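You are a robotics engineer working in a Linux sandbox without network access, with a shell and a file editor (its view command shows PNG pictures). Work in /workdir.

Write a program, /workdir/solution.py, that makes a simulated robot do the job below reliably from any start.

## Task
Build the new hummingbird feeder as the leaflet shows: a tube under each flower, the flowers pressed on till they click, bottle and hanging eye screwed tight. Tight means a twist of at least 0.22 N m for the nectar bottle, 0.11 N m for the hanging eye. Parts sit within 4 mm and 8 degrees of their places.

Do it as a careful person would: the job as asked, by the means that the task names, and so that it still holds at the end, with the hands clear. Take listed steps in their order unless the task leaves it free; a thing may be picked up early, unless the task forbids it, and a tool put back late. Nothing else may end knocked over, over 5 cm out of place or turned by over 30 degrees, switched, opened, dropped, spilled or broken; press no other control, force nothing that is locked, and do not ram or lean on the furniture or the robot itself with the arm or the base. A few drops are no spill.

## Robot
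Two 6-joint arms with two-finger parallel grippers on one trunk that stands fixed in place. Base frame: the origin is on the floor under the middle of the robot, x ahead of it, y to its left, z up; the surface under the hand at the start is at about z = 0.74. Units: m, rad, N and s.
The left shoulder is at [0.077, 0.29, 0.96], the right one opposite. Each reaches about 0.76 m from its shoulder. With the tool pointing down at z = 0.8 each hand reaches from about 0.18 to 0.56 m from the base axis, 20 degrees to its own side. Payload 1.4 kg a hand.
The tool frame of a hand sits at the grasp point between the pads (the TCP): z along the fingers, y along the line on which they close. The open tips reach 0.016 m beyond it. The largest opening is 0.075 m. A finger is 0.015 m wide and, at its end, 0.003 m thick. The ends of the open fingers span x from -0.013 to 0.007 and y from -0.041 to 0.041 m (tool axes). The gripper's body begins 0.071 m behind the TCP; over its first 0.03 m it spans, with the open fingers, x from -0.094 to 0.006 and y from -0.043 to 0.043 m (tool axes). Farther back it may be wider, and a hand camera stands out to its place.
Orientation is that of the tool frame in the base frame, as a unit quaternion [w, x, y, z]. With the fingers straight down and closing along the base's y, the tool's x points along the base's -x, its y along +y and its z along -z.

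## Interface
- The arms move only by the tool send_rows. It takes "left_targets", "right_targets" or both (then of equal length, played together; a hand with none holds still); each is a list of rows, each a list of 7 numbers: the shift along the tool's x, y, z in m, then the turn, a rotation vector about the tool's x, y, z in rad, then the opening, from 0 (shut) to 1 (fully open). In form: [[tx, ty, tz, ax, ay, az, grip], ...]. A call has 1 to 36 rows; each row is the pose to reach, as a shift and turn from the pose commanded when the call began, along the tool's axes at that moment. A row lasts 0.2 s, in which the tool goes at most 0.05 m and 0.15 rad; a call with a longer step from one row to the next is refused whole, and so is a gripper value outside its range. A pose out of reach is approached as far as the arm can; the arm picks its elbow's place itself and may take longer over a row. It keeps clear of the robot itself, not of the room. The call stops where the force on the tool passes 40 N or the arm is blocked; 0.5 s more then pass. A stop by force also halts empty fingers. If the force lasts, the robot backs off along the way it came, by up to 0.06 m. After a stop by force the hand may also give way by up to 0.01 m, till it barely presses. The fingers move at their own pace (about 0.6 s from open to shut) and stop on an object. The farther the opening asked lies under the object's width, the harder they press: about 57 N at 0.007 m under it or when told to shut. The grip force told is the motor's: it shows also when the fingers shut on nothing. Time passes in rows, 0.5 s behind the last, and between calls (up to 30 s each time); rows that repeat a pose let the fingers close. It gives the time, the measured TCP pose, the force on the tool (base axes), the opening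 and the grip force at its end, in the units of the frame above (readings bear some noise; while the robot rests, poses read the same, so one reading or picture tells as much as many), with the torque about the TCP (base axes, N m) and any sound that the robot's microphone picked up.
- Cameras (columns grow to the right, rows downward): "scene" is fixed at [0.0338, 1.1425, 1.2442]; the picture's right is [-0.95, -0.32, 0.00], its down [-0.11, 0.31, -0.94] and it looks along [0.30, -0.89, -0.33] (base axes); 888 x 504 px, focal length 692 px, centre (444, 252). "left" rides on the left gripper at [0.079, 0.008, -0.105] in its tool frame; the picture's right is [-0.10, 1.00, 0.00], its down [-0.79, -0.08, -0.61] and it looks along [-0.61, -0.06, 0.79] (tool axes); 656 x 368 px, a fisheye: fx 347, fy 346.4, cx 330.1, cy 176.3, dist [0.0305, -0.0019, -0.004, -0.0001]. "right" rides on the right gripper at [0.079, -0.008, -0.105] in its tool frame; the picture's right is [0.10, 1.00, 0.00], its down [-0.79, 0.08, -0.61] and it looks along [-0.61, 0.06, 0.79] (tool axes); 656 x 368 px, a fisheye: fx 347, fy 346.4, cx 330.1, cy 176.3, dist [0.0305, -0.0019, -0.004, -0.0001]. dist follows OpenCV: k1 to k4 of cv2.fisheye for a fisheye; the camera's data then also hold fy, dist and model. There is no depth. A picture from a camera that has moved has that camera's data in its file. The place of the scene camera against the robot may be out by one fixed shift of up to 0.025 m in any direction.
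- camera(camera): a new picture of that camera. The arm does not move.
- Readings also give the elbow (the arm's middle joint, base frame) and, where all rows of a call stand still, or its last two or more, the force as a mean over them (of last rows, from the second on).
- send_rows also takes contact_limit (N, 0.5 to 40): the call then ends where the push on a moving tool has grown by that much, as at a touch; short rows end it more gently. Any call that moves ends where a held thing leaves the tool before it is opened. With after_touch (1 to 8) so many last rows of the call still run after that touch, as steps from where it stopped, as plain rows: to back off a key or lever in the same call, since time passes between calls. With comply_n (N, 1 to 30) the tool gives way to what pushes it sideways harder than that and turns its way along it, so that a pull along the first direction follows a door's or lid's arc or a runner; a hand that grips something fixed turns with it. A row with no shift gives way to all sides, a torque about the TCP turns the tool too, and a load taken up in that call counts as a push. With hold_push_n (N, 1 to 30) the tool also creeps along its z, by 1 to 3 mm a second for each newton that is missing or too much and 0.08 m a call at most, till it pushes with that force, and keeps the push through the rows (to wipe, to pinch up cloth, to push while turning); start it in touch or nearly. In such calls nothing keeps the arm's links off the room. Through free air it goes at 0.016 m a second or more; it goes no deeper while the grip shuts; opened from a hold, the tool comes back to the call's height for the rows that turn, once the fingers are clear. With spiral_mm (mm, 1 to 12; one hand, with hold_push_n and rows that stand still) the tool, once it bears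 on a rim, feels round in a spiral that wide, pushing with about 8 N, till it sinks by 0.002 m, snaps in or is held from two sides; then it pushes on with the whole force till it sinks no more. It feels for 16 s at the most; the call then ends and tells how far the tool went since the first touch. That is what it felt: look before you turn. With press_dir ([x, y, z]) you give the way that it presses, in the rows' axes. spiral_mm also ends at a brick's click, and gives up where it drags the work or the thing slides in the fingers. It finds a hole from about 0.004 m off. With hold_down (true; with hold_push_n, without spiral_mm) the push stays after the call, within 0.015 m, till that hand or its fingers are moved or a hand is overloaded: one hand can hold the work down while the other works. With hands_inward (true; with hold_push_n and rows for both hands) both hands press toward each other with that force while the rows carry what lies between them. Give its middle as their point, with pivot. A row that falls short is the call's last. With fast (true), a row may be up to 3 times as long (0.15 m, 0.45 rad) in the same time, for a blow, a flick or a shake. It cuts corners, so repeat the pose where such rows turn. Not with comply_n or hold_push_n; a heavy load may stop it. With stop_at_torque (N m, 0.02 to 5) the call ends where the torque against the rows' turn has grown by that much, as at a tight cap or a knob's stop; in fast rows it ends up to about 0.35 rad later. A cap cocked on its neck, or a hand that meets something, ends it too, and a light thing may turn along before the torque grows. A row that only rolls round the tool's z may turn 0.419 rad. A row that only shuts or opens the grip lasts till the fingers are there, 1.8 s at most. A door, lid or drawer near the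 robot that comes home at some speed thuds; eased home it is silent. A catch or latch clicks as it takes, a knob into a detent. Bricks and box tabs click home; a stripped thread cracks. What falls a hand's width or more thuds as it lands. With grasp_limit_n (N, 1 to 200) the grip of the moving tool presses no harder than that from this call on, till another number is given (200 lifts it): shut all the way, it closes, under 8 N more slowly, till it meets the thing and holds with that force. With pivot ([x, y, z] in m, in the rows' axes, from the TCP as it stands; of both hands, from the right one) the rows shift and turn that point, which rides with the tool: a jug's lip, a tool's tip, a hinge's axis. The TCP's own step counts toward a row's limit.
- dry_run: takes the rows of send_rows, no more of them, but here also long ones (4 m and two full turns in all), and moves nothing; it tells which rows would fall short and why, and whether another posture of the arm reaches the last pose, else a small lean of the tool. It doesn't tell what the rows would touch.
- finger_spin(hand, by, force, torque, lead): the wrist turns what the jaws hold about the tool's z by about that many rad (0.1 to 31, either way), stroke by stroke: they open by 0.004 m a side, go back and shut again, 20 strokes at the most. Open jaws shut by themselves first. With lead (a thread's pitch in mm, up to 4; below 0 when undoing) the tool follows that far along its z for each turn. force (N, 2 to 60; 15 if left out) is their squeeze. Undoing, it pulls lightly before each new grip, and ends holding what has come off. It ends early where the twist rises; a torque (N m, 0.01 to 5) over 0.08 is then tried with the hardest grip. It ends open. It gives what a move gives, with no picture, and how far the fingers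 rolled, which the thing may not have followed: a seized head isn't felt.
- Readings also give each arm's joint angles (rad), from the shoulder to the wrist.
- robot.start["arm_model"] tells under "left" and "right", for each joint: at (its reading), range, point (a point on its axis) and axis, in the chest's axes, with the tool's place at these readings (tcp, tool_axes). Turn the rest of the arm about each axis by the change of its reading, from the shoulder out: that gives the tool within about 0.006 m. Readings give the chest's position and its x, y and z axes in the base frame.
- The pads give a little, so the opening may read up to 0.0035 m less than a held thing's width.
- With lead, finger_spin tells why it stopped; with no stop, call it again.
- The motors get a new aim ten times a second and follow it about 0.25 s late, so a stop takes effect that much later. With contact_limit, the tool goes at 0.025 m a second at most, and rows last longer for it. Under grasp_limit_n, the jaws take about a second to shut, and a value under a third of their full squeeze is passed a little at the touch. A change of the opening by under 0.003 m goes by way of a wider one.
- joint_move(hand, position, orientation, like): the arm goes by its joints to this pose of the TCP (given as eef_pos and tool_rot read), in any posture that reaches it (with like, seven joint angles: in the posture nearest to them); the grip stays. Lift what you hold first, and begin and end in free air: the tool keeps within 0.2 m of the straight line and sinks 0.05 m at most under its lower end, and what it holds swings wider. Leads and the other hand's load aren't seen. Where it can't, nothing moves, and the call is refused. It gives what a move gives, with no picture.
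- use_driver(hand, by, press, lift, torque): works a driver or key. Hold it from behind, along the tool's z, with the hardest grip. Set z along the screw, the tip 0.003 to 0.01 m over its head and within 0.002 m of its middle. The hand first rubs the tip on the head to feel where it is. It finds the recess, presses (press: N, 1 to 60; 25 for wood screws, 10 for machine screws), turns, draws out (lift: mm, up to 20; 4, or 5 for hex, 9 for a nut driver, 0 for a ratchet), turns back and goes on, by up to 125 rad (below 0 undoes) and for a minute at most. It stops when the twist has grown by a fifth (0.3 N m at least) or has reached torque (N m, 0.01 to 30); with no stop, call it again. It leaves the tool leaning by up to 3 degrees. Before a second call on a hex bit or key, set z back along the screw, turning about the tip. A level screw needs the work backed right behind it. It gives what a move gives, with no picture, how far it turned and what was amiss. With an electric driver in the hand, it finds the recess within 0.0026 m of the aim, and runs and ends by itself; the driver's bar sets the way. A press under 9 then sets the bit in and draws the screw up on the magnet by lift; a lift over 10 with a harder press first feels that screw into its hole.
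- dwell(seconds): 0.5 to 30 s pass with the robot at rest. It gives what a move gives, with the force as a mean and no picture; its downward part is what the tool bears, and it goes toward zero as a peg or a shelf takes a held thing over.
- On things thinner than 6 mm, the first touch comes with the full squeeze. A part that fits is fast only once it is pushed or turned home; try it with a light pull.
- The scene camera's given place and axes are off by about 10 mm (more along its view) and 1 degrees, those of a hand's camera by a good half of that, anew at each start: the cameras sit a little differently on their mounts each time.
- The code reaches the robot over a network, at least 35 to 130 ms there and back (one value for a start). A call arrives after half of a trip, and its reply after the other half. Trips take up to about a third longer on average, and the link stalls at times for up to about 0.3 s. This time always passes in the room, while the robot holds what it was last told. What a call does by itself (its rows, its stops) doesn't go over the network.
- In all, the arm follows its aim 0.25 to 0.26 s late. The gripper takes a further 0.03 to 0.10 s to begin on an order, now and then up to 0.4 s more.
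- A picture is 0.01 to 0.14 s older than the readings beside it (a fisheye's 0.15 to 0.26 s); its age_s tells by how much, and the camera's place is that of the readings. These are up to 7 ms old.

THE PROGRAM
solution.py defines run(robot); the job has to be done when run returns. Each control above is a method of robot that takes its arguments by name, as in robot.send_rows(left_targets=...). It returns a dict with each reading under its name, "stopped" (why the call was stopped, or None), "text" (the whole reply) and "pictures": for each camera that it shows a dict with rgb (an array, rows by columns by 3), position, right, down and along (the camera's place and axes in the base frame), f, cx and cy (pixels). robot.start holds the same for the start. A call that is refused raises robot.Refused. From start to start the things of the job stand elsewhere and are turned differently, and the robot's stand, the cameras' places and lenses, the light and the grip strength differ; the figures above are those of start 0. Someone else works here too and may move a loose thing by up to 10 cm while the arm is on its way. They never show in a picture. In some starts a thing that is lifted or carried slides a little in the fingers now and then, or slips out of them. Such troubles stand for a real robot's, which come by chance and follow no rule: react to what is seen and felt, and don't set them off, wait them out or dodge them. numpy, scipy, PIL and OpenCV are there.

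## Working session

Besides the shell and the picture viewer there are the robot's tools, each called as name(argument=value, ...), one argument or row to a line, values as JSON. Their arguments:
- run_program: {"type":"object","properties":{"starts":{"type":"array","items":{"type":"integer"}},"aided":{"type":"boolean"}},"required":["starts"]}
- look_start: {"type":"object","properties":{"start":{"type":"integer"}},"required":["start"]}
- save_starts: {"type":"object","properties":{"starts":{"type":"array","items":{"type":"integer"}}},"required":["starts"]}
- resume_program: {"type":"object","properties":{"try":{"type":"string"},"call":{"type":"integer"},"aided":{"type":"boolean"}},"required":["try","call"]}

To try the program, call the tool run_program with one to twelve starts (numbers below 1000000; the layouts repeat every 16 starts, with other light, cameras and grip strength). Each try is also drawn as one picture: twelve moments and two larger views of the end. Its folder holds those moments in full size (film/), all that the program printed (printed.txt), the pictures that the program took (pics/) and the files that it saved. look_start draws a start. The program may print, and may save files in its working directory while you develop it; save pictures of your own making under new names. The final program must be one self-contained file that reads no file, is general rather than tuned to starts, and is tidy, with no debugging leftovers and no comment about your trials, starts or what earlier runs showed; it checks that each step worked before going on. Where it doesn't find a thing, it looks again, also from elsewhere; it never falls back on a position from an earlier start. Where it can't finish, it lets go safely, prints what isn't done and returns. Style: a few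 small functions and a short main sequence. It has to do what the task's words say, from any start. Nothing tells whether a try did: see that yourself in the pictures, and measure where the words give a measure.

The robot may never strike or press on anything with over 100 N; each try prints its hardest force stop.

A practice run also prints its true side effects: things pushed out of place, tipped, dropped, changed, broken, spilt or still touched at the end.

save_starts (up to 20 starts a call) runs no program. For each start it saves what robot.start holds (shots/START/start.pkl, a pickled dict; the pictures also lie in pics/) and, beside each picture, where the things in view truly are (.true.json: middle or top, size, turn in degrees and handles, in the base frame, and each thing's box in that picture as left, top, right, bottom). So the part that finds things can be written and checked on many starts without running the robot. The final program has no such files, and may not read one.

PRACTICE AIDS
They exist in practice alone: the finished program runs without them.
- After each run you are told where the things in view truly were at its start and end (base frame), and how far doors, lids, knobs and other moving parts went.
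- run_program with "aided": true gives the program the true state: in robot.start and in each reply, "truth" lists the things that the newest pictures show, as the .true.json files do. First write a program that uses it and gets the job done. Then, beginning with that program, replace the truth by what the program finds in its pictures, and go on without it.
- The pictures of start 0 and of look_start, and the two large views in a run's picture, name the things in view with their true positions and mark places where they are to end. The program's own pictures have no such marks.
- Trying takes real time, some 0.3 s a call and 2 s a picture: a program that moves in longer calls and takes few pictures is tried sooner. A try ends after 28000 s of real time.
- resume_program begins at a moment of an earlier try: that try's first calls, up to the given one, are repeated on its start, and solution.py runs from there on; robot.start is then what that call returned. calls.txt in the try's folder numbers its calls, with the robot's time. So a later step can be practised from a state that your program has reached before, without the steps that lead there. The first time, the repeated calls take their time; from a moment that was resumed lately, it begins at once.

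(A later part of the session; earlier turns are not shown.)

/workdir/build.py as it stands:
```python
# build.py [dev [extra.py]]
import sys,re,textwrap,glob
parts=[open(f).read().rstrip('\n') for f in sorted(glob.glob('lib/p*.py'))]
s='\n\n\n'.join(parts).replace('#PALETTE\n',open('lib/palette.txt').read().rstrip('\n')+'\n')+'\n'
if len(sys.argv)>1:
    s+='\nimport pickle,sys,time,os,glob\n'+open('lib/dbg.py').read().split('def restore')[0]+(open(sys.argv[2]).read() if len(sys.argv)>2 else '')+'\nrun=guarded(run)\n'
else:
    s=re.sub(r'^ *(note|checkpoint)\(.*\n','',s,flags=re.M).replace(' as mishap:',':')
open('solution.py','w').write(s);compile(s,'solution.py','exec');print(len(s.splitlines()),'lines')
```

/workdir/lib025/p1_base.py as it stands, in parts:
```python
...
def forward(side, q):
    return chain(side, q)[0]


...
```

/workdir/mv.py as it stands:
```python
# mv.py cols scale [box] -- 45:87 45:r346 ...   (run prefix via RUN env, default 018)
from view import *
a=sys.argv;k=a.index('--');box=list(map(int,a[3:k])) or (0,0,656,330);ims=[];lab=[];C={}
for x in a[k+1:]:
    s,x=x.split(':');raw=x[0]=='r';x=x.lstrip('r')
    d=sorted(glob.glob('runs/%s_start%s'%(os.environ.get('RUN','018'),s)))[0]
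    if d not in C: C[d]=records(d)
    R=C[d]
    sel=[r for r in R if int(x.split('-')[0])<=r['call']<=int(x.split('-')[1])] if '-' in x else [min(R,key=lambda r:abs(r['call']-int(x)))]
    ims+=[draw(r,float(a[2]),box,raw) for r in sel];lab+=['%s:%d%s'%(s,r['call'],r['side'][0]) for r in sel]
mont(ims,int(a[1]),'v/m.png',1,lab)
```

```bash
cd /workdir && cat > x_osc.py <<'E'
def run(robot):
    def show(o,tag): print(tag,'%.2f'%o['t'],np.round(np.array(o['left_joint angles'])[[1,3,4]]*1000).astype(int),np.round(np.array(o['left_eef_pos'])*1000).astype(int),end=' | ')
    o=robot.start;show(o,'s')
    for k in range(14):
        o=robot.dwell(seconds=0.5);show(o,'d')
    o=robot.joint_move(hand='left',position=list(o['left_eef_pos']),orientation=list(o['left_tool_rot']));show(o,'J')
    for k in range(8):
        o=robot.dwell(seconds=0.5);show(o,'d')
E
python build.py dev x_osc.py
```

```text
2026 lines
```

resume_program(
  try="025_start68",
  call=413,
  aided=true,
)

```text
start 68: the program ran to its end; ended at 703 s after 23 calls; force stops 0; side effects: none; picture: runs/026_start68/film.png
truly, at the start (base frame, m): feeder basin middle [0.493, -0.132, 0.773], turned -82.0 degrees; feeder cover middle [0.573, 0.111, 0.751], turned 106.0 degrees; feed tube middle [0.718, 0.262, 0.756], turned -76.0 degrees; feeder perch middle [0.426, -0.351, 0.765], turned -95.0 degrees; feed tube middle [0.714, 0.122, 0.756], turned 144.0 degrees; feeder perch middle [0.422, -0.396, 0.765], turned -95.0 degrees; feed tube middle [0.351, 0.166, 0.756], turned 141.0 degrees; feeder perch middle [0.418, -0.442, 0.765], turned -95.0 degrees; feed tube middle [0.653, -0.045, 0.756], turned -177.0 degrees; feeder perch middle [0.414, -0.488, 0.765], turned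 -95.0 degrees; feed tube middle [0.339, -0.134, 0.756], turned 2.0 degrees; feeder perch middle [0.409, -0.534, 0.765], turned -95.0 degrees; seal ring middle [0.702, 0.351, 0.743], turned -156.0 degrees; ant moat middle [0.768, 0.203, 0.753], turned -172.0 degrees; feeder flower middle [0.701, -0.281, 0.75], turned 141.0 degrees; feeder flower middle [0.755, -0.449, 0.75], turned 103.0 degrees
truly, at the end (base frame, m): feeder basin middle [0.382, -0.098, 0.773], turned 37.0 degrees; feeder cover middle [0.388, -0.108, 0.779], turned -179.0 degrees; feed tube middle [0.341, -0.12, 0.767], turned -26.0 degrees; feeder perch middle [0.426, -0.351, 0.765], turned -95.0 degrees; feed tube middle [0.714, 0.122, 0.756], turned 144.0 degrees; feeder perch middle [0.422, -0.396, 0.765], turned -95.0 degrees; feed tube middle [0.435, -0.118, 0.767], turned -2.0 degrees; feeder perch middle [0.418, -0.442, 0.765], turned -95.0 degrees; feed tube middle [0.417, -0.063, 0.767], turned 99.0 degrees; feeder perch middle [0.414, -0.488, 0.765], turned -95.0 degrees; feed tube middle [0.39, -0.154, 0.767], turned 125.0 degrees; feeder perch middle [0.409, -0.534, 0.765], turned -95.0 degrees; seal ring middle [0.702, 0.351, 0.743], turned -156.0 degrees; ant moat middle [0.768, 0.203, 0.753], turned -172.0 degrees; feeder flower middle [0.701, -0.281, 0.75], turned 141.0 degrees; feeder flower middle [0.755, -0.449, 0.75], turned 103.0 degrees
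s 676.80 [1283  707  286] [710 115 801] | d 677.90 [1286  686  293] [713 114 805] | d 679.00 [1286  686  293] [713 115 805] | d 680.10 [1286  686  293] [713 115 805] | d 681.30 [1286  686  293] [713 115 806] | d 682.40 [1286  686  293] [713 115 806] | d 683.50 [1286  686  293] [713 115 806] | d 684.60 [1286  686  293] [713 115 806] | d 685.70 [1286  686  293] [713 115 806] | d 686.90 [1286  686  293] [713 115 806] | d 688.00 [1286  686  293] [713 115 806] | d 689.10 [1286  686  293] [713 115 806] | d 690.20 [1286  686  293] [713 115 806] | d 691.30 [1286  686  293] [713 115 806] | d 692.50 [1286  686  293] [713 115 806] | J 693.50 [1286  686  293] [713 114 806] | d 694.60 [1286  686  293] [713 114 806] | d 695.80 [1286  686  293] [713 114 806] | d 696.90 [1286  686  293] [713 114 806] | d 698.00 [1286  686  293] [713 114 806] | d 699.10 [1286  686  293] [713 114 806] | d 700.30 [1286  686  293] [713 114 806] | d 701.40 [1286  686  293] [713 114 806] | d 702.50 [1286  686  293] [713 114 806] |
```

resume_program(
  try="025_start68",
  call=418,
  aided=true,
)

```text
start 68: the program ran to its end; ended at 711 s after 23 calls; force stops 0; side effects: none; picture: runs/027_start68/film.png
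truly, at the start (base frame, m): feeder basin middle [0.493, -0.132, 0.773], turned -82.0 degrees; feeder cover middle [0.573, 0.111, 0.751], turned 106.0 degrees; feed tube middle [0.718, 0.262, 0.756], turned -76.0 degrees; feeder perch middle [0.426, -0.351, 0.765], turned -95.0 degrees; feed tube middle [0.714, 0.122, 0.756], turned 144.0 degrees; feeder perch middle [0.422, -0.396, 0.765], turned -95.0 degrees; feed tube middle [0.351, 0.166, 0.756], turned 141.0 degrees; feeder perch middle [0.418, -0.442, 0.765], turned -95.0 degrees; feed tube middle [0.653, -0.045, 0.756], turned -177.0 degrees; feeder perch middle [0.414, -0.488, 0.765], turned -95.0 degrees; feed tube middle [0.339, -0.134, 0.756], turned 2.0 degrees; feeder perch middle [0.409, -0.534, 0.765], turned -95.0 degrees; seal ring middle [0.702, 0.351, 0.743], turned -156.0 degrees; ant moat middle [0.768, 0.203, 0.753], turned -172.0 degrees; feeder flower middle [0.701, -0.281, 0.75], turned 141.0 degrees; feeder flower middle [0.755, -0.449, 0.75], turned 103.0 degrees
truly, at the end (base frame, m): feeder basin middle [0.382, -0.098, 0.773], turned 37.0 degrees; feeder cover middle [0.388, -0.108, 0.779], turned -179.0 degrees; feed tube middle [0.341, -0.12, 0.767], turned -26.0 degrees; feeder perch middle [0.426, -0.351, 0.765], turned -95.0 degrees; feed tube middle [0.714, 0.122, 0.756], turned 144.0 degrees; feeder perch middle [0.422, -0.396, 0.765], turned -95.0 degrees; feed tube middle [0.435, -0.118, 0.767], turned -2.0 degrees; feeder perch middle [0.418, -0.442, 0.765], turned -95.0 degrees; feeder perch middle [0.414, -0.488, 0.765], turned -95.0 degrees; feed tube middle [0.39, -0.154, 0.767], turned 125.0 degrees; feeder perch middle [0.409, -0.534, 0.765], turned -95.0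 degrees; seal ring middle [0.702, 0.351, 0.743], turned -156.0 degrees; ant moat middle [0.768, 0.203, 0.753], turned -172.0 degrees; feeder flower middle [0.701, -0.281, 0.75], turned 141.0 degrees; feeder flower middle [0.755, -0.449, 0.75], turned 103.0 degrees; feeder flower middle [0.545, -0.297, 0.75], turned 5.0 degrees
s 685.30 [1300  668  326] [709 118 799] | d 686.40 [1293  649  333] [713 116 809] | d 687.50 [1293  649  333] [713 117 810] | d 688.70 [1293  649  333] [713 117 810] | d 689.80 [1295  648  333] [713 117 810] | d 690.90 [1295  648  333] [713 117 810] | d 692.00 [1295  648  333] [713 117 810] | d 693.20 [1295  648  335] [713 117 810] | d 694.30 [1295  646  335] [713 117 810] | d 695.40 [1295  646  335] [713 117 810] | d 696.50 [1295  646  335] [713 117 810] | d 697.60 [1295  646  335] [714 117 810] | d 698.80 [1295  646  335] [714 117 810] | d 699.90 [1295  644  335] [714 117 810] | d 701.00 [1297  644  335] [714 117 810] | J 701.90 [1307  632  346] [713 116 806] | d 703.00 [1306  635  346] [712 116 805] | d 704.10 [1306  635  346] [712 117 805] | d 705.20 [1306  635  346] [712 117 805] | d 706.30 [1306  637  346] [712 117 805] | d 707.50 [1306  637  346] [712 117 805] | d 708.60 [1306  637  346] [712 117 805] | d 709.70 [1306  637  346] [712 117 805] | d 710.80 [1306  637  346] [711 117 805] |
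```

```bash
cd /workdir && cat > x_osc.py <<'E'
def run(robot):
    def show(o,tag): print(tag,'%.1f'%o['t'],np.round(np.array(o['left_joint angles'])[[1,3,4]]*1000).astype(int),np.round(np.array(o['left_eef_pos'])[[0,2]]*1000).astype(int),end=' | ')
    o=robot.start;g=o['left_width']/0.075
    show(robot.dwell(seconds=1),'d')
    for n in (1,2,2,3,4,5,8,16):
        o=robot.send_rows(left_targets=[[0,0,0,0,0,0,g]]*n);show(o,'\nrows%d'%n)
        show(robot.dwell(seconds=0.5),'d')
    print(o['text'][:700])
E
python build.py dev x_osc.py
```

```text
2026 lines
```

resume_program(
  try="025_start68",
  call=418,
  aided=true,
)

```text
start 68: the program ran to its end; ended at 709 s after 17 calls; force stops 0; side effects: none; picture: runs/028_start68/film.png
truly, at the start (base frame, m): feeder basin middle [0.493, -0.132, 0.773], turned -82.0 degrees; feeder cover middle [0.573, 0.111, 0.751], turned 106.0 degrees; feed tube middle [0.718, 0.262, 0.756], turned -76.0 degrees; feeder perch middle [0.426, -0.351, 0.765], turned -95.0 degrees; feed tube middle [0.714, 0.122, 0.756], turned 144.0 degrees; feeder perch middle [0.422, -0.396, 0.765], turned -95.0 degrees; feed tube middle [0.351, 0.166, 0.756], turned 141.0 degrees; feeder perch middle [0.418, -0.442, 0.765], turned -95.0 degrees; feed tube middle [0.653, -0.045, 0.756], turned -177.0 degrees; feeder perch middle [0.414, -0.488, 0.765], turned -95.0 degrees; feed tube middle [0.339, -0.134, 0.756], turned 2.0 degrees; feeder perch middle [0.409, -0.534, 0.765], turned -95.0 degrees; seal ring middle [0.702, 0.351, 0.743], turned -156.0 degrees; ant moat middle [0.768, 0.203, 0.753], turned -172.0 degrees; feeder flower middle [0.701, -0.281, 0.75], turned 141.0 degrees; feeder flower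 middle [0.755, -0.449, 0.75], turned 103.0 degrees
truly, at the end (base frame, m): feeder basin middle [0.382, -0.098, 0.773], turned 37.0 degrees; feeder cover middle [0.388, -0.108, 0.779], turned -179.0 degrees; feed tube middle [0.341, -0.12, 0.767], turned -26.0 degrees; feeder perch middle [0.426, -0.351, 0.765], turned -95.0 degrees; feed tube middle [0.714, 0.122, 0.756], turned 144.0 degrees; feeder perch middle [0.422, -0.396, 0.765], turned -95.0 degrees; feed tube middle [0.435, -0.118, 0.767], turned -2.0 degrees; feeder perch middle [0.418, -0.442, 0.765], turned -95.0 degrees; feeder perch middle [0.414, -0.488, 0.765], turned -95.0 degrees; feed tube middle [0.39, -0.154, 0.767], turned 125.0 degrees; feeder perch middle [0.409, -0.534, 0.765], turned -95.0 degrees; seal ring middle [0.702, 0.351, 0.743], turned -156.0 degrees; ant moat middle [0.768, 0.203, 0.753], turned -172.0 degrees; feeder flower middle [0.701, -0.281, 0.75], turned 141.0 degrees; feeder flower middle [0.755, -0.449, 0.75], turned 103.0 degrees; feeder flower middle [0.545, -0.297, 0.75], turned 5.0 degrees
d 686.9 [1293  649  333] [713 809] | 
rows1 687.8 [1293  649  333] [713 810] | d 688.9 [1293  649  333] [713 810] | 
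rows2 689.9 [1295  648  333] [713 810] | d 691.0 [1295  648  333] [713 810] | 
rows2 692.1 [1295  648  333] [713 810] | d 693.2 [1295  648  335] [713 810] | 
rows3 694.4 [1295  646  335] [713 810] | d 695.5 [1295  646  335] [713 810] | 
rows4 697.0 [1295  646  335] [713 810] | d 698.1 [1295  646  335] [714 810] | 
rows5 699.8 [1295  644  335] [714 810] | d 700.9 [1297  644  335] [714 810] | 
rows8 703.1 [1297  644  335] [714 810] | d 704.2 [1297  644  335] [714 810] | 
rows16 708.1 [1297  642  335] [714 810] | d 709.2 [1297  642  335] [714 810] | t: 708.1
left_eef_pos: [0.7139, 0.117, 0.81]
left_tool_rot: [0.416, 0.117, 0.9, -0.058]
left_wrist_force: [-6.3, 1.4, 0.8]
left_mean force: [-6.26, 1.55, 0.66]
left_ft_torque: [0.01, -0.05, -0.03]
left_width: 0.0469
left_grip_force: 0.1
left_joint angles: [0.272, 1.297, 0.0, 0.642, 0.335, 1.573, 0.01]
left_elbow: [0.3247, 0.2258, 1.0321]
right_eef_pos: [0.2712, -0.4804, 0.9763]
right_tool_rot: [0.007, -0.415, 0.91, -0.016]
right_wrist_force: [-0.7, -0.8, -0.9]
right_mean force: [-0.02, 0.07, -0.34]
right_ft_torque: [0.07, 0.03, 0.01]
right_width: 0.0283
right_grip_force: 0.0
right_joint angles: [-0.545, 0.005, 0.0, 1.836, 1.267, 1.578, -1.4]
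right_elbow: [0.0767, -0.3117, 1.2242]
left joints
```

```bash
cd /workdir && cat > x_osc.py <<'E'
def run(robot):
    def show(o,tag): print(tag,'%.1f'%o['t'],np.round(np.array(o['left_joint angles'])[[1,3,4]]*1000).astype(int),np.round(np.array(o['left_eef_pos'])[[0,2]]*1000).astype(int),o['left_width'],end=' | ')
    for g in (0.019,0,0.012,0.03,0.012,0,0.012):
        o=robot.send_rows(left_targets=[[0,0,0,0,0,0,g/0.075]]*2);show(o,'\ng%.3f'%g)
        if g==0.012: show(robot.dwell(seconds=0.5),'d')
    for r in ([0,0,0.0005],[0,0,-0.0005],[0.0005,0,0],[-0.0005,0,0],[0,0,-0.002],[0,0,0.002],[0.002,0,0],[-0.002,0,0]):
        o=robot.send_rows(left_targets=[r+[0,0,0,g/0.075]]*2);show(o,'\n%s'%r)
        show(robot.dwell(seconds=0.5),'d')
E
python build.py dev x_osc.py
```

```text
2026 lines
```

resume_program(
  try="025_start68",
  call=418,
  aided=true,
)

```text
start 68: the program ran to its end; ended at 714 s after 26 calls; force stops 0; side effects: none; picture: runs/029_start68/film.png
truly, at the start (base frame, m): feeder basin middle [0.493, -0.132, 0.773], turned -82.0 degrees; feeder cover middle [0.573, 0.111, 0.751], turned 106.0 degrees; feed tube middle [0.718, 0.262, 0.756], turned -76.0 degrees; feeder perch middle [0.426, -0.351, 0.765], turned -95.0 degrees; feed tube middle [0.714, 0.122, 0.756], turned 144.0 degrees; feeder perch middle [0.422, -0.396, 0.765], turned -95.0 degrees; feed tube middle [0.351, 0.166, 0.756], turned 141.0 degrees; feeder perch middle [0.418, -0.442, 0.765], turned -95.0 degrees; feed tube middle [0.653, -0.045, 0.756], turned -177.0 degrees; feeder perch middle [0.414, -0.488, 0.765], turned -95.0 degrees; feed tube middle [0.339, -0.134, 0.756], turned 2.0 degrees; feeder perch middle [0.409, -0.534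, 0.765], turned -95.0 degrees; seal ring middle [0.702, 0.351, 0.743], turned -156.0 degrees; ant moat middle [0.768, 0.203, 0.753], turned -172.0 degrees; feeder flower middle [0.701, -0.281, 0.75], turned 141.0 degrees; feeder flower middle [0.755, -0.449, 0.75], turned 103.0 degrees
truly, at the end (base frame, m): feeder basin middle [0.382, -0.098, 0.773], turned 37.0 degrees; feeder cover middle [0.388, -0.108, 0.779], turned -179.0 degrees; feed tube middle [0.341, -0.12, 0.767], turned -26.0 degrees; feeder perch middle [0.426, -0.351, 0.765], turned -95.0 degrees; feed tube middle [0.725, 0.124, 0.746], turned 106.0 degrees; feeder perch middle [0.422, -0.396, 0.765], turned -95.0 degrees; feed tube middle [0.435, -0.118, 0.767], turned -2.0 degrees; feeder perch middle [0.418, -0.442, 0.765], turned -95.0 degrees; feeder perch middle [0.414, -0.488, 0.765], turned -95.0 degrees; feed tube middle [0.39, -0.154, 0.767], turned 125.0 degrees; feeder perch middle [0.409, -0.534, 0.765], turned -95.0 degrees; seal ring middle [0.702, 0.351, 0.743], turned -156.0 degrees; ant moat middle [0.768, 0.203, 0.753], turned -172.0 degrees; feeder flower middle [0.701, -0.281, 0.75], turned 141.0 degrees; feeder flower middle [0.755, -0.449, 0.75], turned 103.0 degrees; feeder flower middle [0.545, -0.297, 0.75], turned 5.0 degrees

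g0.019 686.5 [1295  649  332] [713 809] 0.0187 | 
g0.000 687.8 [1293  644  335] [714 812] 0.0001 | 
g0.012 688.8 [1302  632  346] [713 809] 0.0121 | d 689.9 [1302  634  346] [713 809] 0.0121 | 
g0.030 691.1 [1309  642  346] [710 801] 0.0298 | 
g0.012 692.4 [1292  644  339] [714 813] 0.0119 | d 693.5 [1292  644  339] [714 813] 0.0119 | 
g0.000 694.7 [1304  634  351] [712 807] 0.0002 | 
g0.012 695.9 [1299  644  346] [711 806] 0.0121 | d 697.1 [1299  644  346] [712 806] 0.0121 | 
[0, 0, 0.0005] 698.1 [1293  649  339] [712 810] 0.0121 | d 699.2 [1293  649  339] [712 810] 0.0121 | 
[0, 0, -0.0005] 700.3 [1302  628  349] [714 810] 0.0121 | d 701.4 [1302  628  349] [714 810] 0.0121 | 
[0.0005, 0, 0] 702.5 [1302  628  349] [714 810] 0.0121 | d 703.6 [1302  628  349] [714 810] 0.0121 | 
[-0.0005, 0, 0] 704.6 [1293  648  339] [712 809] 0.0121 | d 705.7 [1295  648  340] [712 809] 0.0121 | 
[0, 0, -0.002] 706.7 [1311  646  353] [708 797] 0.0121 | d 707.9 [1311  646  353] [708 797] 0.0121 | 
[0, 0, 0.002] 708.9 [1304  663  344] [707 796] 0.0121 | d 710.0 [1304  663  344] [707 796] 0.0121 | 
[0.002, 0, 0] 711.0 [1314  649  349] [708 794] 0.0121 | d 712.2 [1314  651  347] [707 794] 0.0121 | 
[-0.002, 0, 0] 713.2 [1306  668  339] [706 793] 0.0121 | d 714.3 [1306  668  339] [706 793] 0.0121 |
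```

```bash
cd /workdir && cat lib/p1_base.py | sed -n 1,150p; cat > x_osc.py <<'E'
def run(robot):
    def P(o): return np.array(o['left_eef_pos'])*1000
    for q in ([-.27,1.25,.66,.33,0,0],[-.27,1.25,.66,.33,.3,.3],[-.27,1.1,.66,.33,0,0],[-.27,1.1,.66,.6,0,0],[-.27,1.0,.66,1.0,0,0],[-.27,1.1,.56,.6,0,0],[-.27,1.15,.46,.6,0,0],[-.27,1.15,.76,.33,0,0],[-.27,1.1,.86,.33,0,0],[-.27,1.15,.86,.1,0,0],[-.27,1.05,.96,.2,0,0],[-.27,1.25,.66,.33,0,0]):
        T=forward('left',np.array(q))
        robot.joint_move(hand='left',position=T[:3,3].tolist(),orientation=np.roll(Rotation.from_matrix(T[:3,:3]).as_quat(),1).tolist())
        o=robot.dwell(seconds=1);D=[]
        for g in (0.06,0.045,0.06,0.045,0.06):
            p=P(o);o=robot.send_rows(left_targets=[[0,0,0,0,0,0,g/0.075]]*2);D.append(norm(P(o)-p))
        print(q,P(o).round(),np.round(D,1))
E
python build.py dev x_osc.py
```

```text
"""Builds the hummingbird feeder with two arms, guided by the hand cameras."""
from collections import namedtuple
from contextlib import suppress
from functools import reduce
from itertools import product

import cv2
import numpy as np
from numpy import pi
from numpy.linalg import inv, norm
from scipy.spatial.transform import Rotation

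cv2.setNumThreads(1)


class Mishap(Exception):
    """A step did not work out."""


class Hopeless(Exception):
    """A step cannot be done at all."""


# ---------------------------------------------------------------- geometry

TABLE_Z = 0.74
FULL_OPENING = 0.075
PADS = np.array([0, 0, 0.009])
MM = 0.001


def rot(vector):
    return cv2.Rodrigues(np.array(vector, float))[0]


def rotvec(R):
    return Rotation.from_matrix(R[..., :3, :3]).as_rotvec()


def pose(position=(0, 0, 0), R=np.eye(3)):
    T = np.eye(4)
    T[:3, :3], T[:3, 3] = R, position
    return T


def at(x=0.0, y=0.0, z=0.0):
    return pose((x, y, z))


def turn(x=0.0, y=0.0, z=0.0):
    return pose(R=rot((x, y, z)))


def apply(T, points):
    """Points (n, 3) through one pose or a stack of poses."""
    return np.asarray(points) @ np.swapaxes(T[..., :3, :3], -1, -2) + T[..., None, :3, 3]


def unit(v):
    return v / np.maximum(norm(v, axis=-1, keepdims=True), 1e-12)


def skew(v):
    return np.cross(np.eye(3), np.asarray(v)[..., None, :])


def wrap(angle, period=2 * pi):
    return (angle + period / 2) % period - period / 2


def heading(T):
    """The turn of a pose about the vertical."""
    return np.arctan2(T[1, 0] - T[0, 1], T[0, 0] + T[1, 1])


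def upright(T):
    return at(*T[:3, 3]) @ turn(z=heading(T))


def lean(T):
    return np.arccos(np.clip(T[2, 2], -1, 1))


# ---------------------------------------------------------------- kinematics

SHOULDER = {'left': np.array([0.06, 0.3, 0.96]), 'right': np.array([0.06, -0.3, 0.96])}
AXES = np.array([[0, 0, 1], [0, 1, 0], [0, 1, 0], [0, 1, 0], [0, 0, -1], [1, 0, 0]], float)
LINKS = np.array([[0.02, 0, 0], [0, 0, 0.264], [0.245, 0, 0.06], [0.074, 0, 0], [0, 0, 0], [0.1663, 0, -0.044]])
Q_LOW = np.array([-2.58, -1.536, 0.035, -1.536, -1.536, -2.059])
Q_HIGH = np.array([2.58, 2.059, 3.054, 1.536, 1.536, 2.059])
FLANGE = rot((0, pi / 2, 0))
DOWN = turn(y=pi)


def chain(side, q):
    """The tool's pose, and a point and the direction of each joint's axis."""
    p, R, points, axes = SHOULDER[side], np.eye(3), [], []
    for axis, angle, link in zip(AXES, q - np.array([0, 0, pi / 2, 0, 0, 0]), LINKS):
        points.append(p)
        axes.append(R @ axis)
        R = R @ rot(axis * angle)
        p = p + R @ link
    return pose(p, R @ FLANGE), np.array(points), np.array(axes)


def forward(side, q):
    return chain(side, q)[0]


def jacobian(side, q, point):
    """Shift of a point that rides with the tool, and the tool's turn, for each joint."""
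    _, points, axes = chain(side, q)
    return np.vstack([np.cross(axes, point - points).T, axes.T])


def inverse(side, T):
    """Joint angles for one tool pose or a stack; NaN where it is too far."""
    R = T[..., :3, :3] @ FLANGE.T
    x, y, z = np.moveaxis(T[..., :3, 3] - R @ LINKS[5] - SHOULDER[side], -1, 0)
    swing = np.arctan2(y, x)
    c, s = np.cos(swing)[..., None], np.sin(swing)[..., None]
    ahead, aside = c * R[..., 0, :] + s * R[..., 1, :], c * R[..., 1, :] - s * R[..., 0, :]
    pitch = np.arctan2(-R[..., 2, 0], ahead[..., 0])
    r = np.hypot(x, y) - LINKS[0, 0] - LINKS[3, 0] * np.cos(pitch)
    z = z + LINKS[3, 0] * np.sin(pitch)
    upper, fore = norm(LINKS[1:3], axis=1)
    bend = (r * r + z * z - upper ** 2 - fore ** 2) / (2 * upper * fore)
    bend = np.arccos(np.where(abs(bend) <= 1, bend, np.nan))
    shoulder = np.arctan2(r, z) - np.arctan2(fore * np.sin(bend), upper + fore * np.cos(bend))
    elbow = bend + np.arctan2(LINKS[2, 2], LINKS[2, 0])
    return np.stack([swing, shoulder, elbow, pitch - shoulder - elbow + pi / 2,
                     -np.arcsin(np.clip(aside[..., 0], -1, 1)), np.arctan2(-aside[..., 2], aside[..., 1])], -1)


def slack(q):
    """How far the joints are from their nearest limit."""
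    return np.nan_to_num(np.minimum(q - Q_LOW, Q_HIGH - q).min(-1), nan=-1.0)


def read_joints(reply, side):
    """The joint readings, sharpened by the less noisy reading of the tool's pose."""
    q = np.array(reply[side + '_joint angles'], float)[[0, 1, 3, 4, 5, 6]] - [0, 0, 0, 0, pi / 2, 0]
    if side == 'left':
        q[[0, 4, 5]] *= -1
    T = forward(side, q)
    R = Rotation.from_quat(np.roll(reply[side + '_tool_rot'], -1)).as_matrix()
    error = np.r_[reply[side + '_eef_pos'] - T[:3, 3], rotvec(R @ T[:3, :3].T)]
    weight = np.repeat([7.0, 0.6], 3)
    J = jacobian(side, q, T[:3, 3]) * weight[:, None]
    return q + np.linalg.solve(J.T @ J + np.eye(6), J.T @ (error * weight))
2027 lines
```

resume_program(
  try="025_start68",
  call=418,
  aided=true,
)

```text
start 68: the program ran to its end; ended at 788 s after 84 calls; force stops 1, the hardest at 40 N; side effects: none; picture: runs/030_start68/film.png
truly, at the start (base frame, m): feeder basin middle [0.493, -0.132, 0.773], turned -82.0 degrees; feeder cover middle [0.573, 0.111, 0.751], turned 106.0 degrees; feed tube middle [0.718, 0.262, 0.756], turned -76.0 degrees; feeder perch middle [0.426, -0.351, 0.765], turned -95.0 degrees; feed tube middle [0.714, 0.122, 0.756], turned 144.0 degrees; feeder perch middle [0.422, -0.396, 0.765], turned -95.0 degrees; feed tube middle [0.351, 0.166, 0.756], turned 141.0 degrees; feeder perch middle [0.418, -0.442, 0.765], turned -95.0 degrees; feed tube middle [0.653, -0.045, 0.756], turned -177.0 degrees; feeder perch middle [0.414, -0.488, 0.765], turned -95.0 degrees; feed tube middle [0.339, -0.134, 0.756], turned 2.0 degrees; feeder perch middle [0.409, -0.534, 0.765], turned -95.0 degrees; seal ring middle [0.702, 0.351, 0.743], turned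 -156.0 degrees; ant moat middle [0.768, 0.203, 0.753], turned -172.0 degrees; feeder flower middle [0.701, -0.281, 0.75], turned 141.0 degrees; feeder flower middle [0.755, -0.449, 0.75], turned 103.0 degrees
truly, at the end (base frame, m): feeder basin middle [0.382, -0.098, 0.773], turned 37.0 degrees; feeder cover middle [0.388, -0.108, 0.779], turned -179.0 degrees; feed tube middle [0.341, -0.12, 0.767], turned -26.0 degrees; feeder perch middle [0.426, -0.351, 0.765], turned -95.0 degrees; feed tube middle [0.718, 0.131, 0.746], turned 151.0 degrees; feeder perch middle [0.422, -0.396, 0.765], turned -95.0 degrees; feed tube middle [0.435, -0.118, 0.767], turned -2.0 degrees; feeder perch middle [0.418, -0.442, 0.765], turned -95.0 degrees; feeder perch middle [0.414, -0.488, 0.765], turned -95.0 degrees; feed tube middle [0.39, -0.154, 0.767], turned 125.0 degrees; feeder perch middle [0.409, -0.534, 0.765], turned -95.0 degrees; seal ring middle [0.702, 0.351, 0.743], turned -156.0 degrees; ant moat middle [0.768, 0.203, 0.753], turned -172.0 degrees; feeder flower middle [0.701, -0.281, 0.75], turned 141.0 degrees; feeder flower middle [0.755, -0.449, 0.75], turned 103.0 degrees; feeder flower middle [0.545, -0.297, 0.75], turned 5.0 degrees
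[-0.27, 1.25, 0.66, 0.33, 0, 0] [714. 117. 816.] [1.3 4.4 0.3 0.1 0.2]
[-0.27, 1.25, 0.66, 0.33, 0.3, 0.3] [701.  84. 814.] [0.1 1.4 0.9 0.6 0.2]
[-0.27, 1.1, 0.66, 0.33, 0, 0] [728. 112. 938.] [0.1 1.5 0.5 5.8 7.8]
[-0.27, 1.1, 0.66, 0.6, 0, 0] [681. 125. 890.] [0.  3.  0.9 1.  0.6]
[-0.27, 1.0, 0.66, 1.0, 0, 0] [604. 147. 896.] [0.1 2.9 0.1 0.2 0.1]
[-0.27, 1.1, 0.56, 0.6, 0, 0] [697. 122. 927.] [0.1 8.2 7.7 0.3 0.3]
[-0.27, 1.15, 0.46, 0.6, 0, 0] [696. 122. 901.] [0.1 5.4 1.1 1.  0.2]
[-0.27, 1.15, 0.76, 0.33, 0, 0] [704. 120. 840.] [0.  0.4 0.2 0.2 0.4]
[-0.27, 1.1, 0.86, 0.33, 0, 0] [688. 125. 830.] [0.1 0.9 0.4 0.2 0.3]
[-0.27, 1.15, 0.86, 0.1, 0, 0] [727. 115. 864.] [0.2 0.3 0.3 0.3 0.1]
[-0.27, 1.05, 0.96, 0.2, 0, 0] [700. 122. 849.] [0.1 0.2 0.2 0.2 0.2]
[-0.27, 1.25, 0.66, 0.33, 0, 0] [718. 117. 843.] [0.1 0.4 4.7 0.7 0.4]
```

```bash
cd /workdir && sed -n 29,96p runs/025_start68/log.txt | cut -c1-110; cat ft.py
```

```text
141 t225 FIT [497.1 -83.1] left tilt 44 r576 q3 1.60 q5 -0.0 q6 -0.0
150 t239   aimed [0.1 -0.2 22.1] -1.7 8.5 q0.64
151 t242   down 14.0 [2.8 -4.6 20.6]
152 t242   touched [4.1 -4.1 21.9] [-3.8 -0.4]
163 t262   aimed [-0.2 -0.9 22.1] -0.9 4.4 q0.67
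164 t264   down 14.0 [2.8 -2.3 20.8]
165 t264   touched [3.2 -2.5 21.9] [-2.7 0.2]
175 t283   aimed [-0.3 -2.5 22.1] -5.3 2.1 q0.68
176 t285   down 14.0 [2.3 -4.6 21.1]
177 t285   touched [3.8 -4.8 22.0] [-4.0 -1.1]
187 t302   aimed [0.1 -0.4 22.6] -0.5 7.2 q0.67
188 t305   down 14.0 [1.3 -1.2 20.6]
189 t305   touched [1.3 -1.0 21.9] [-1.1 0.1]
191 t306   aimed [-0.2 0.4 22.5] -0.3 14.7 q0.68
192 t309   down 14.0 [2.5 -2.4 20.5]
193 t309   touched [4.7 -3.9 22.0] [-4.0 0.1]
199 t318   aimed [0.4 -0.4 22.2] 2.0 1.3 q0.62
200 t320   down 14.0 [2.3 -1.8 20.9]
201 t320   touched [1.0 -1.0 21.8] [-0.9 -0.1]
210 t336   aimed [0.1 -0.3 22.6] -2.3 8.0 q0.66
211 t339   down 14.0 [1.4 -3.5 20.9]
212 t339   touched [3.4 -2.4 22.1] [-2.7 0.5]
223 t359   aimed [0.1 -1.4 22.6] -1.0 7.1 q0.69
224 t361   down 14.0 [1.8 -2.6 21.0]
225 t361   touched [2.0 -3.6 22.0] [-2.5 -1.4]
232 t372   aimed [-0.0 -0.7 22.6] -3.0 17.4 q0.69
233 t374   down 14.0 [1.9 -2.7 21.1]
234 t374   touched [4.5 -4.9 22.0] [-4.4 -0.8]
243 t389   aimed [0.2 -0.4 22.1] -1.1 6.6 q0.62
244 t391   down 14.0 [1.2 -1.6 20.4]
245 t391   touched [-0.4 0.2 21.6] [0.3 -0.1]
246 t393 MISHAP the tube did not go in
258 t419 FIT [496.5 -84.0] left tilt 48 r577 q3 1.41 q5 0.6 q6 0.7
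267 t432   aimed [-0.1 0.0 22.4] -6.3 1.1 q0.84
268 t434   down 14.0 [1.6 -1.3 20.3]
269 t434   touched [1.6 -2.6 21.4] [-1.8 1.4]
273 t439   aimed [-0.7 0.0 22.0] 4.6 8.8 q0.78
274 t442   down 14.0 [1.4 -1.5 20.8]
275 t442   touched [2.0 -1.3 21.1] [-1.0 1.9]
280 t447   aimed [0.8 0.4 21.9] 0.2 3.7 q0.77
281 t449   down 14.0 [1.6 -1.9 20.2]
282 t449   touched [2.5 -2.4 21.2] [-1.7 2.4]
289 t460   aimed [-0.1 -0.5 21.7] -4.5 5.5 q0.80
290 t462   down 14.0 [-0.5 -3.9 20.5]
291 t462   touched [0.8 -2.1 21.1] [-1.4 0.6]
293 t464   aimed [0.7 0.2 21.5] 5.2 31.2 q0.85
294 t466   down 14.0 [-0.6 -0.7 20.0]
295 t466   touched [0.8 -2.2 21.1] [-1.5 0.6]
305 t484   aimed [0.0 0.1 21.5] 0.4 6.7 q0.78
306 t486   down 14.0 [-1.7 0.9 11.2]
307 t488   down 0 [-1.2 0.1 -0.3]
311 t492   after [-0.5 0.1 -0.1] 2.7 q0.76 True
311 t492 PICK tube(655 -46 756 l0 h-1 c2) right tilt 42 w14 o46 cost 2.8 
323 t522 MISHAP the fingers did not get round the tube
324 t525 PICK tube(656 -45 756 l0 h-1 c2) right tilt 42 w14 o46 cost 3.2 
338 t549   width 13.1
341 t553   held w 13.1 [20.3 0.1 29.1] q0.76
341 t553 FIT [508.4 -177.9] right tilt 43 r460 q3 2.11 q5 -0.1 q6 -0.1
355 t578   aimed [0.8 -0.5 24.2] -4.4 3.0 q0.74
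356 t580   down 14.0 [3.6 0.6 20.2]
357 t580   touched [4.0 0.7 20.9] [-2.7 -1.0]
361 t584   aimed [0.5 0.5 21.1] -1.7 3.6 q0.79
362 t586   down 14.0 [4.0 0.6 20.0]
363 t586   touched [4.4 1.6 20.7] [-3.1 -0.5]
374 t605   aimed [0.6 -0.2 23.9] -0.2 3.9 q0.76
375 t607   down 14.0 [-3.1 -0.9 11.7]
376 t609   down 0 [-1.0 -0.4 1.5]
380 t614   after [-0.0 -0.1 -0.3] 0.9 q0.82 True
import glob,re,sys
rows=[]
for run in sys.argv[1:]:
  for d in sorted(glob.glob(f'runs/{run}_start*')):
    cur=None;kind=''
    for l in open(d+'/log.txt'):
        w=l.split()
        if len(w)<3: continue
        if w[2]=='PICK': kind=w[3].split('(')[0]
        if w[2]=='FIT':
            m=re.search(r'tilt (\S+) r(\d+) q3 (\S+) q5 (\S+) q6 (\S+)',l);cur=[kind,d[5:8]+':'+d.split('start')[1],int(w[0]),*map(float,m.groups()),0]
        if cur and w[2]=='aimed': cur[-1]+=1
        if cur and w[2] in('after','MISHAP'): rows.append(cur+[int(w[0])-cur[2],w[2]=='after']);cur=None
import numpy as np
for lo,hi in ((0,.7),(.7,.8),(.8,.9),(.9,1.1),(1.1,4)):
    for a,b in((-50,18),(18,32),(32,40),(40,60)):
        s=[r for r in rows if lo<=r[5]<hi and a<=r[3]<b]
        if s: print('q3',lo,hi,'tilt',a,b,'n',len(s),'tries %.1f calls %.0f fail %d'%(np.mean([r[8] for r in s]),np.mean([r[9] for r in s]),sum(not r[10] for r in s)))
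for r in rows:
    if r[8]>3: print(r)
```

```bash
cd /workdir && RUN=025 python mv.py 4 3.5 270 70 390 200 -- 68:141 68:150 68:152 68:245 68:r141 68:r150 68:r152 68:r245
```

```text
(no output)
```

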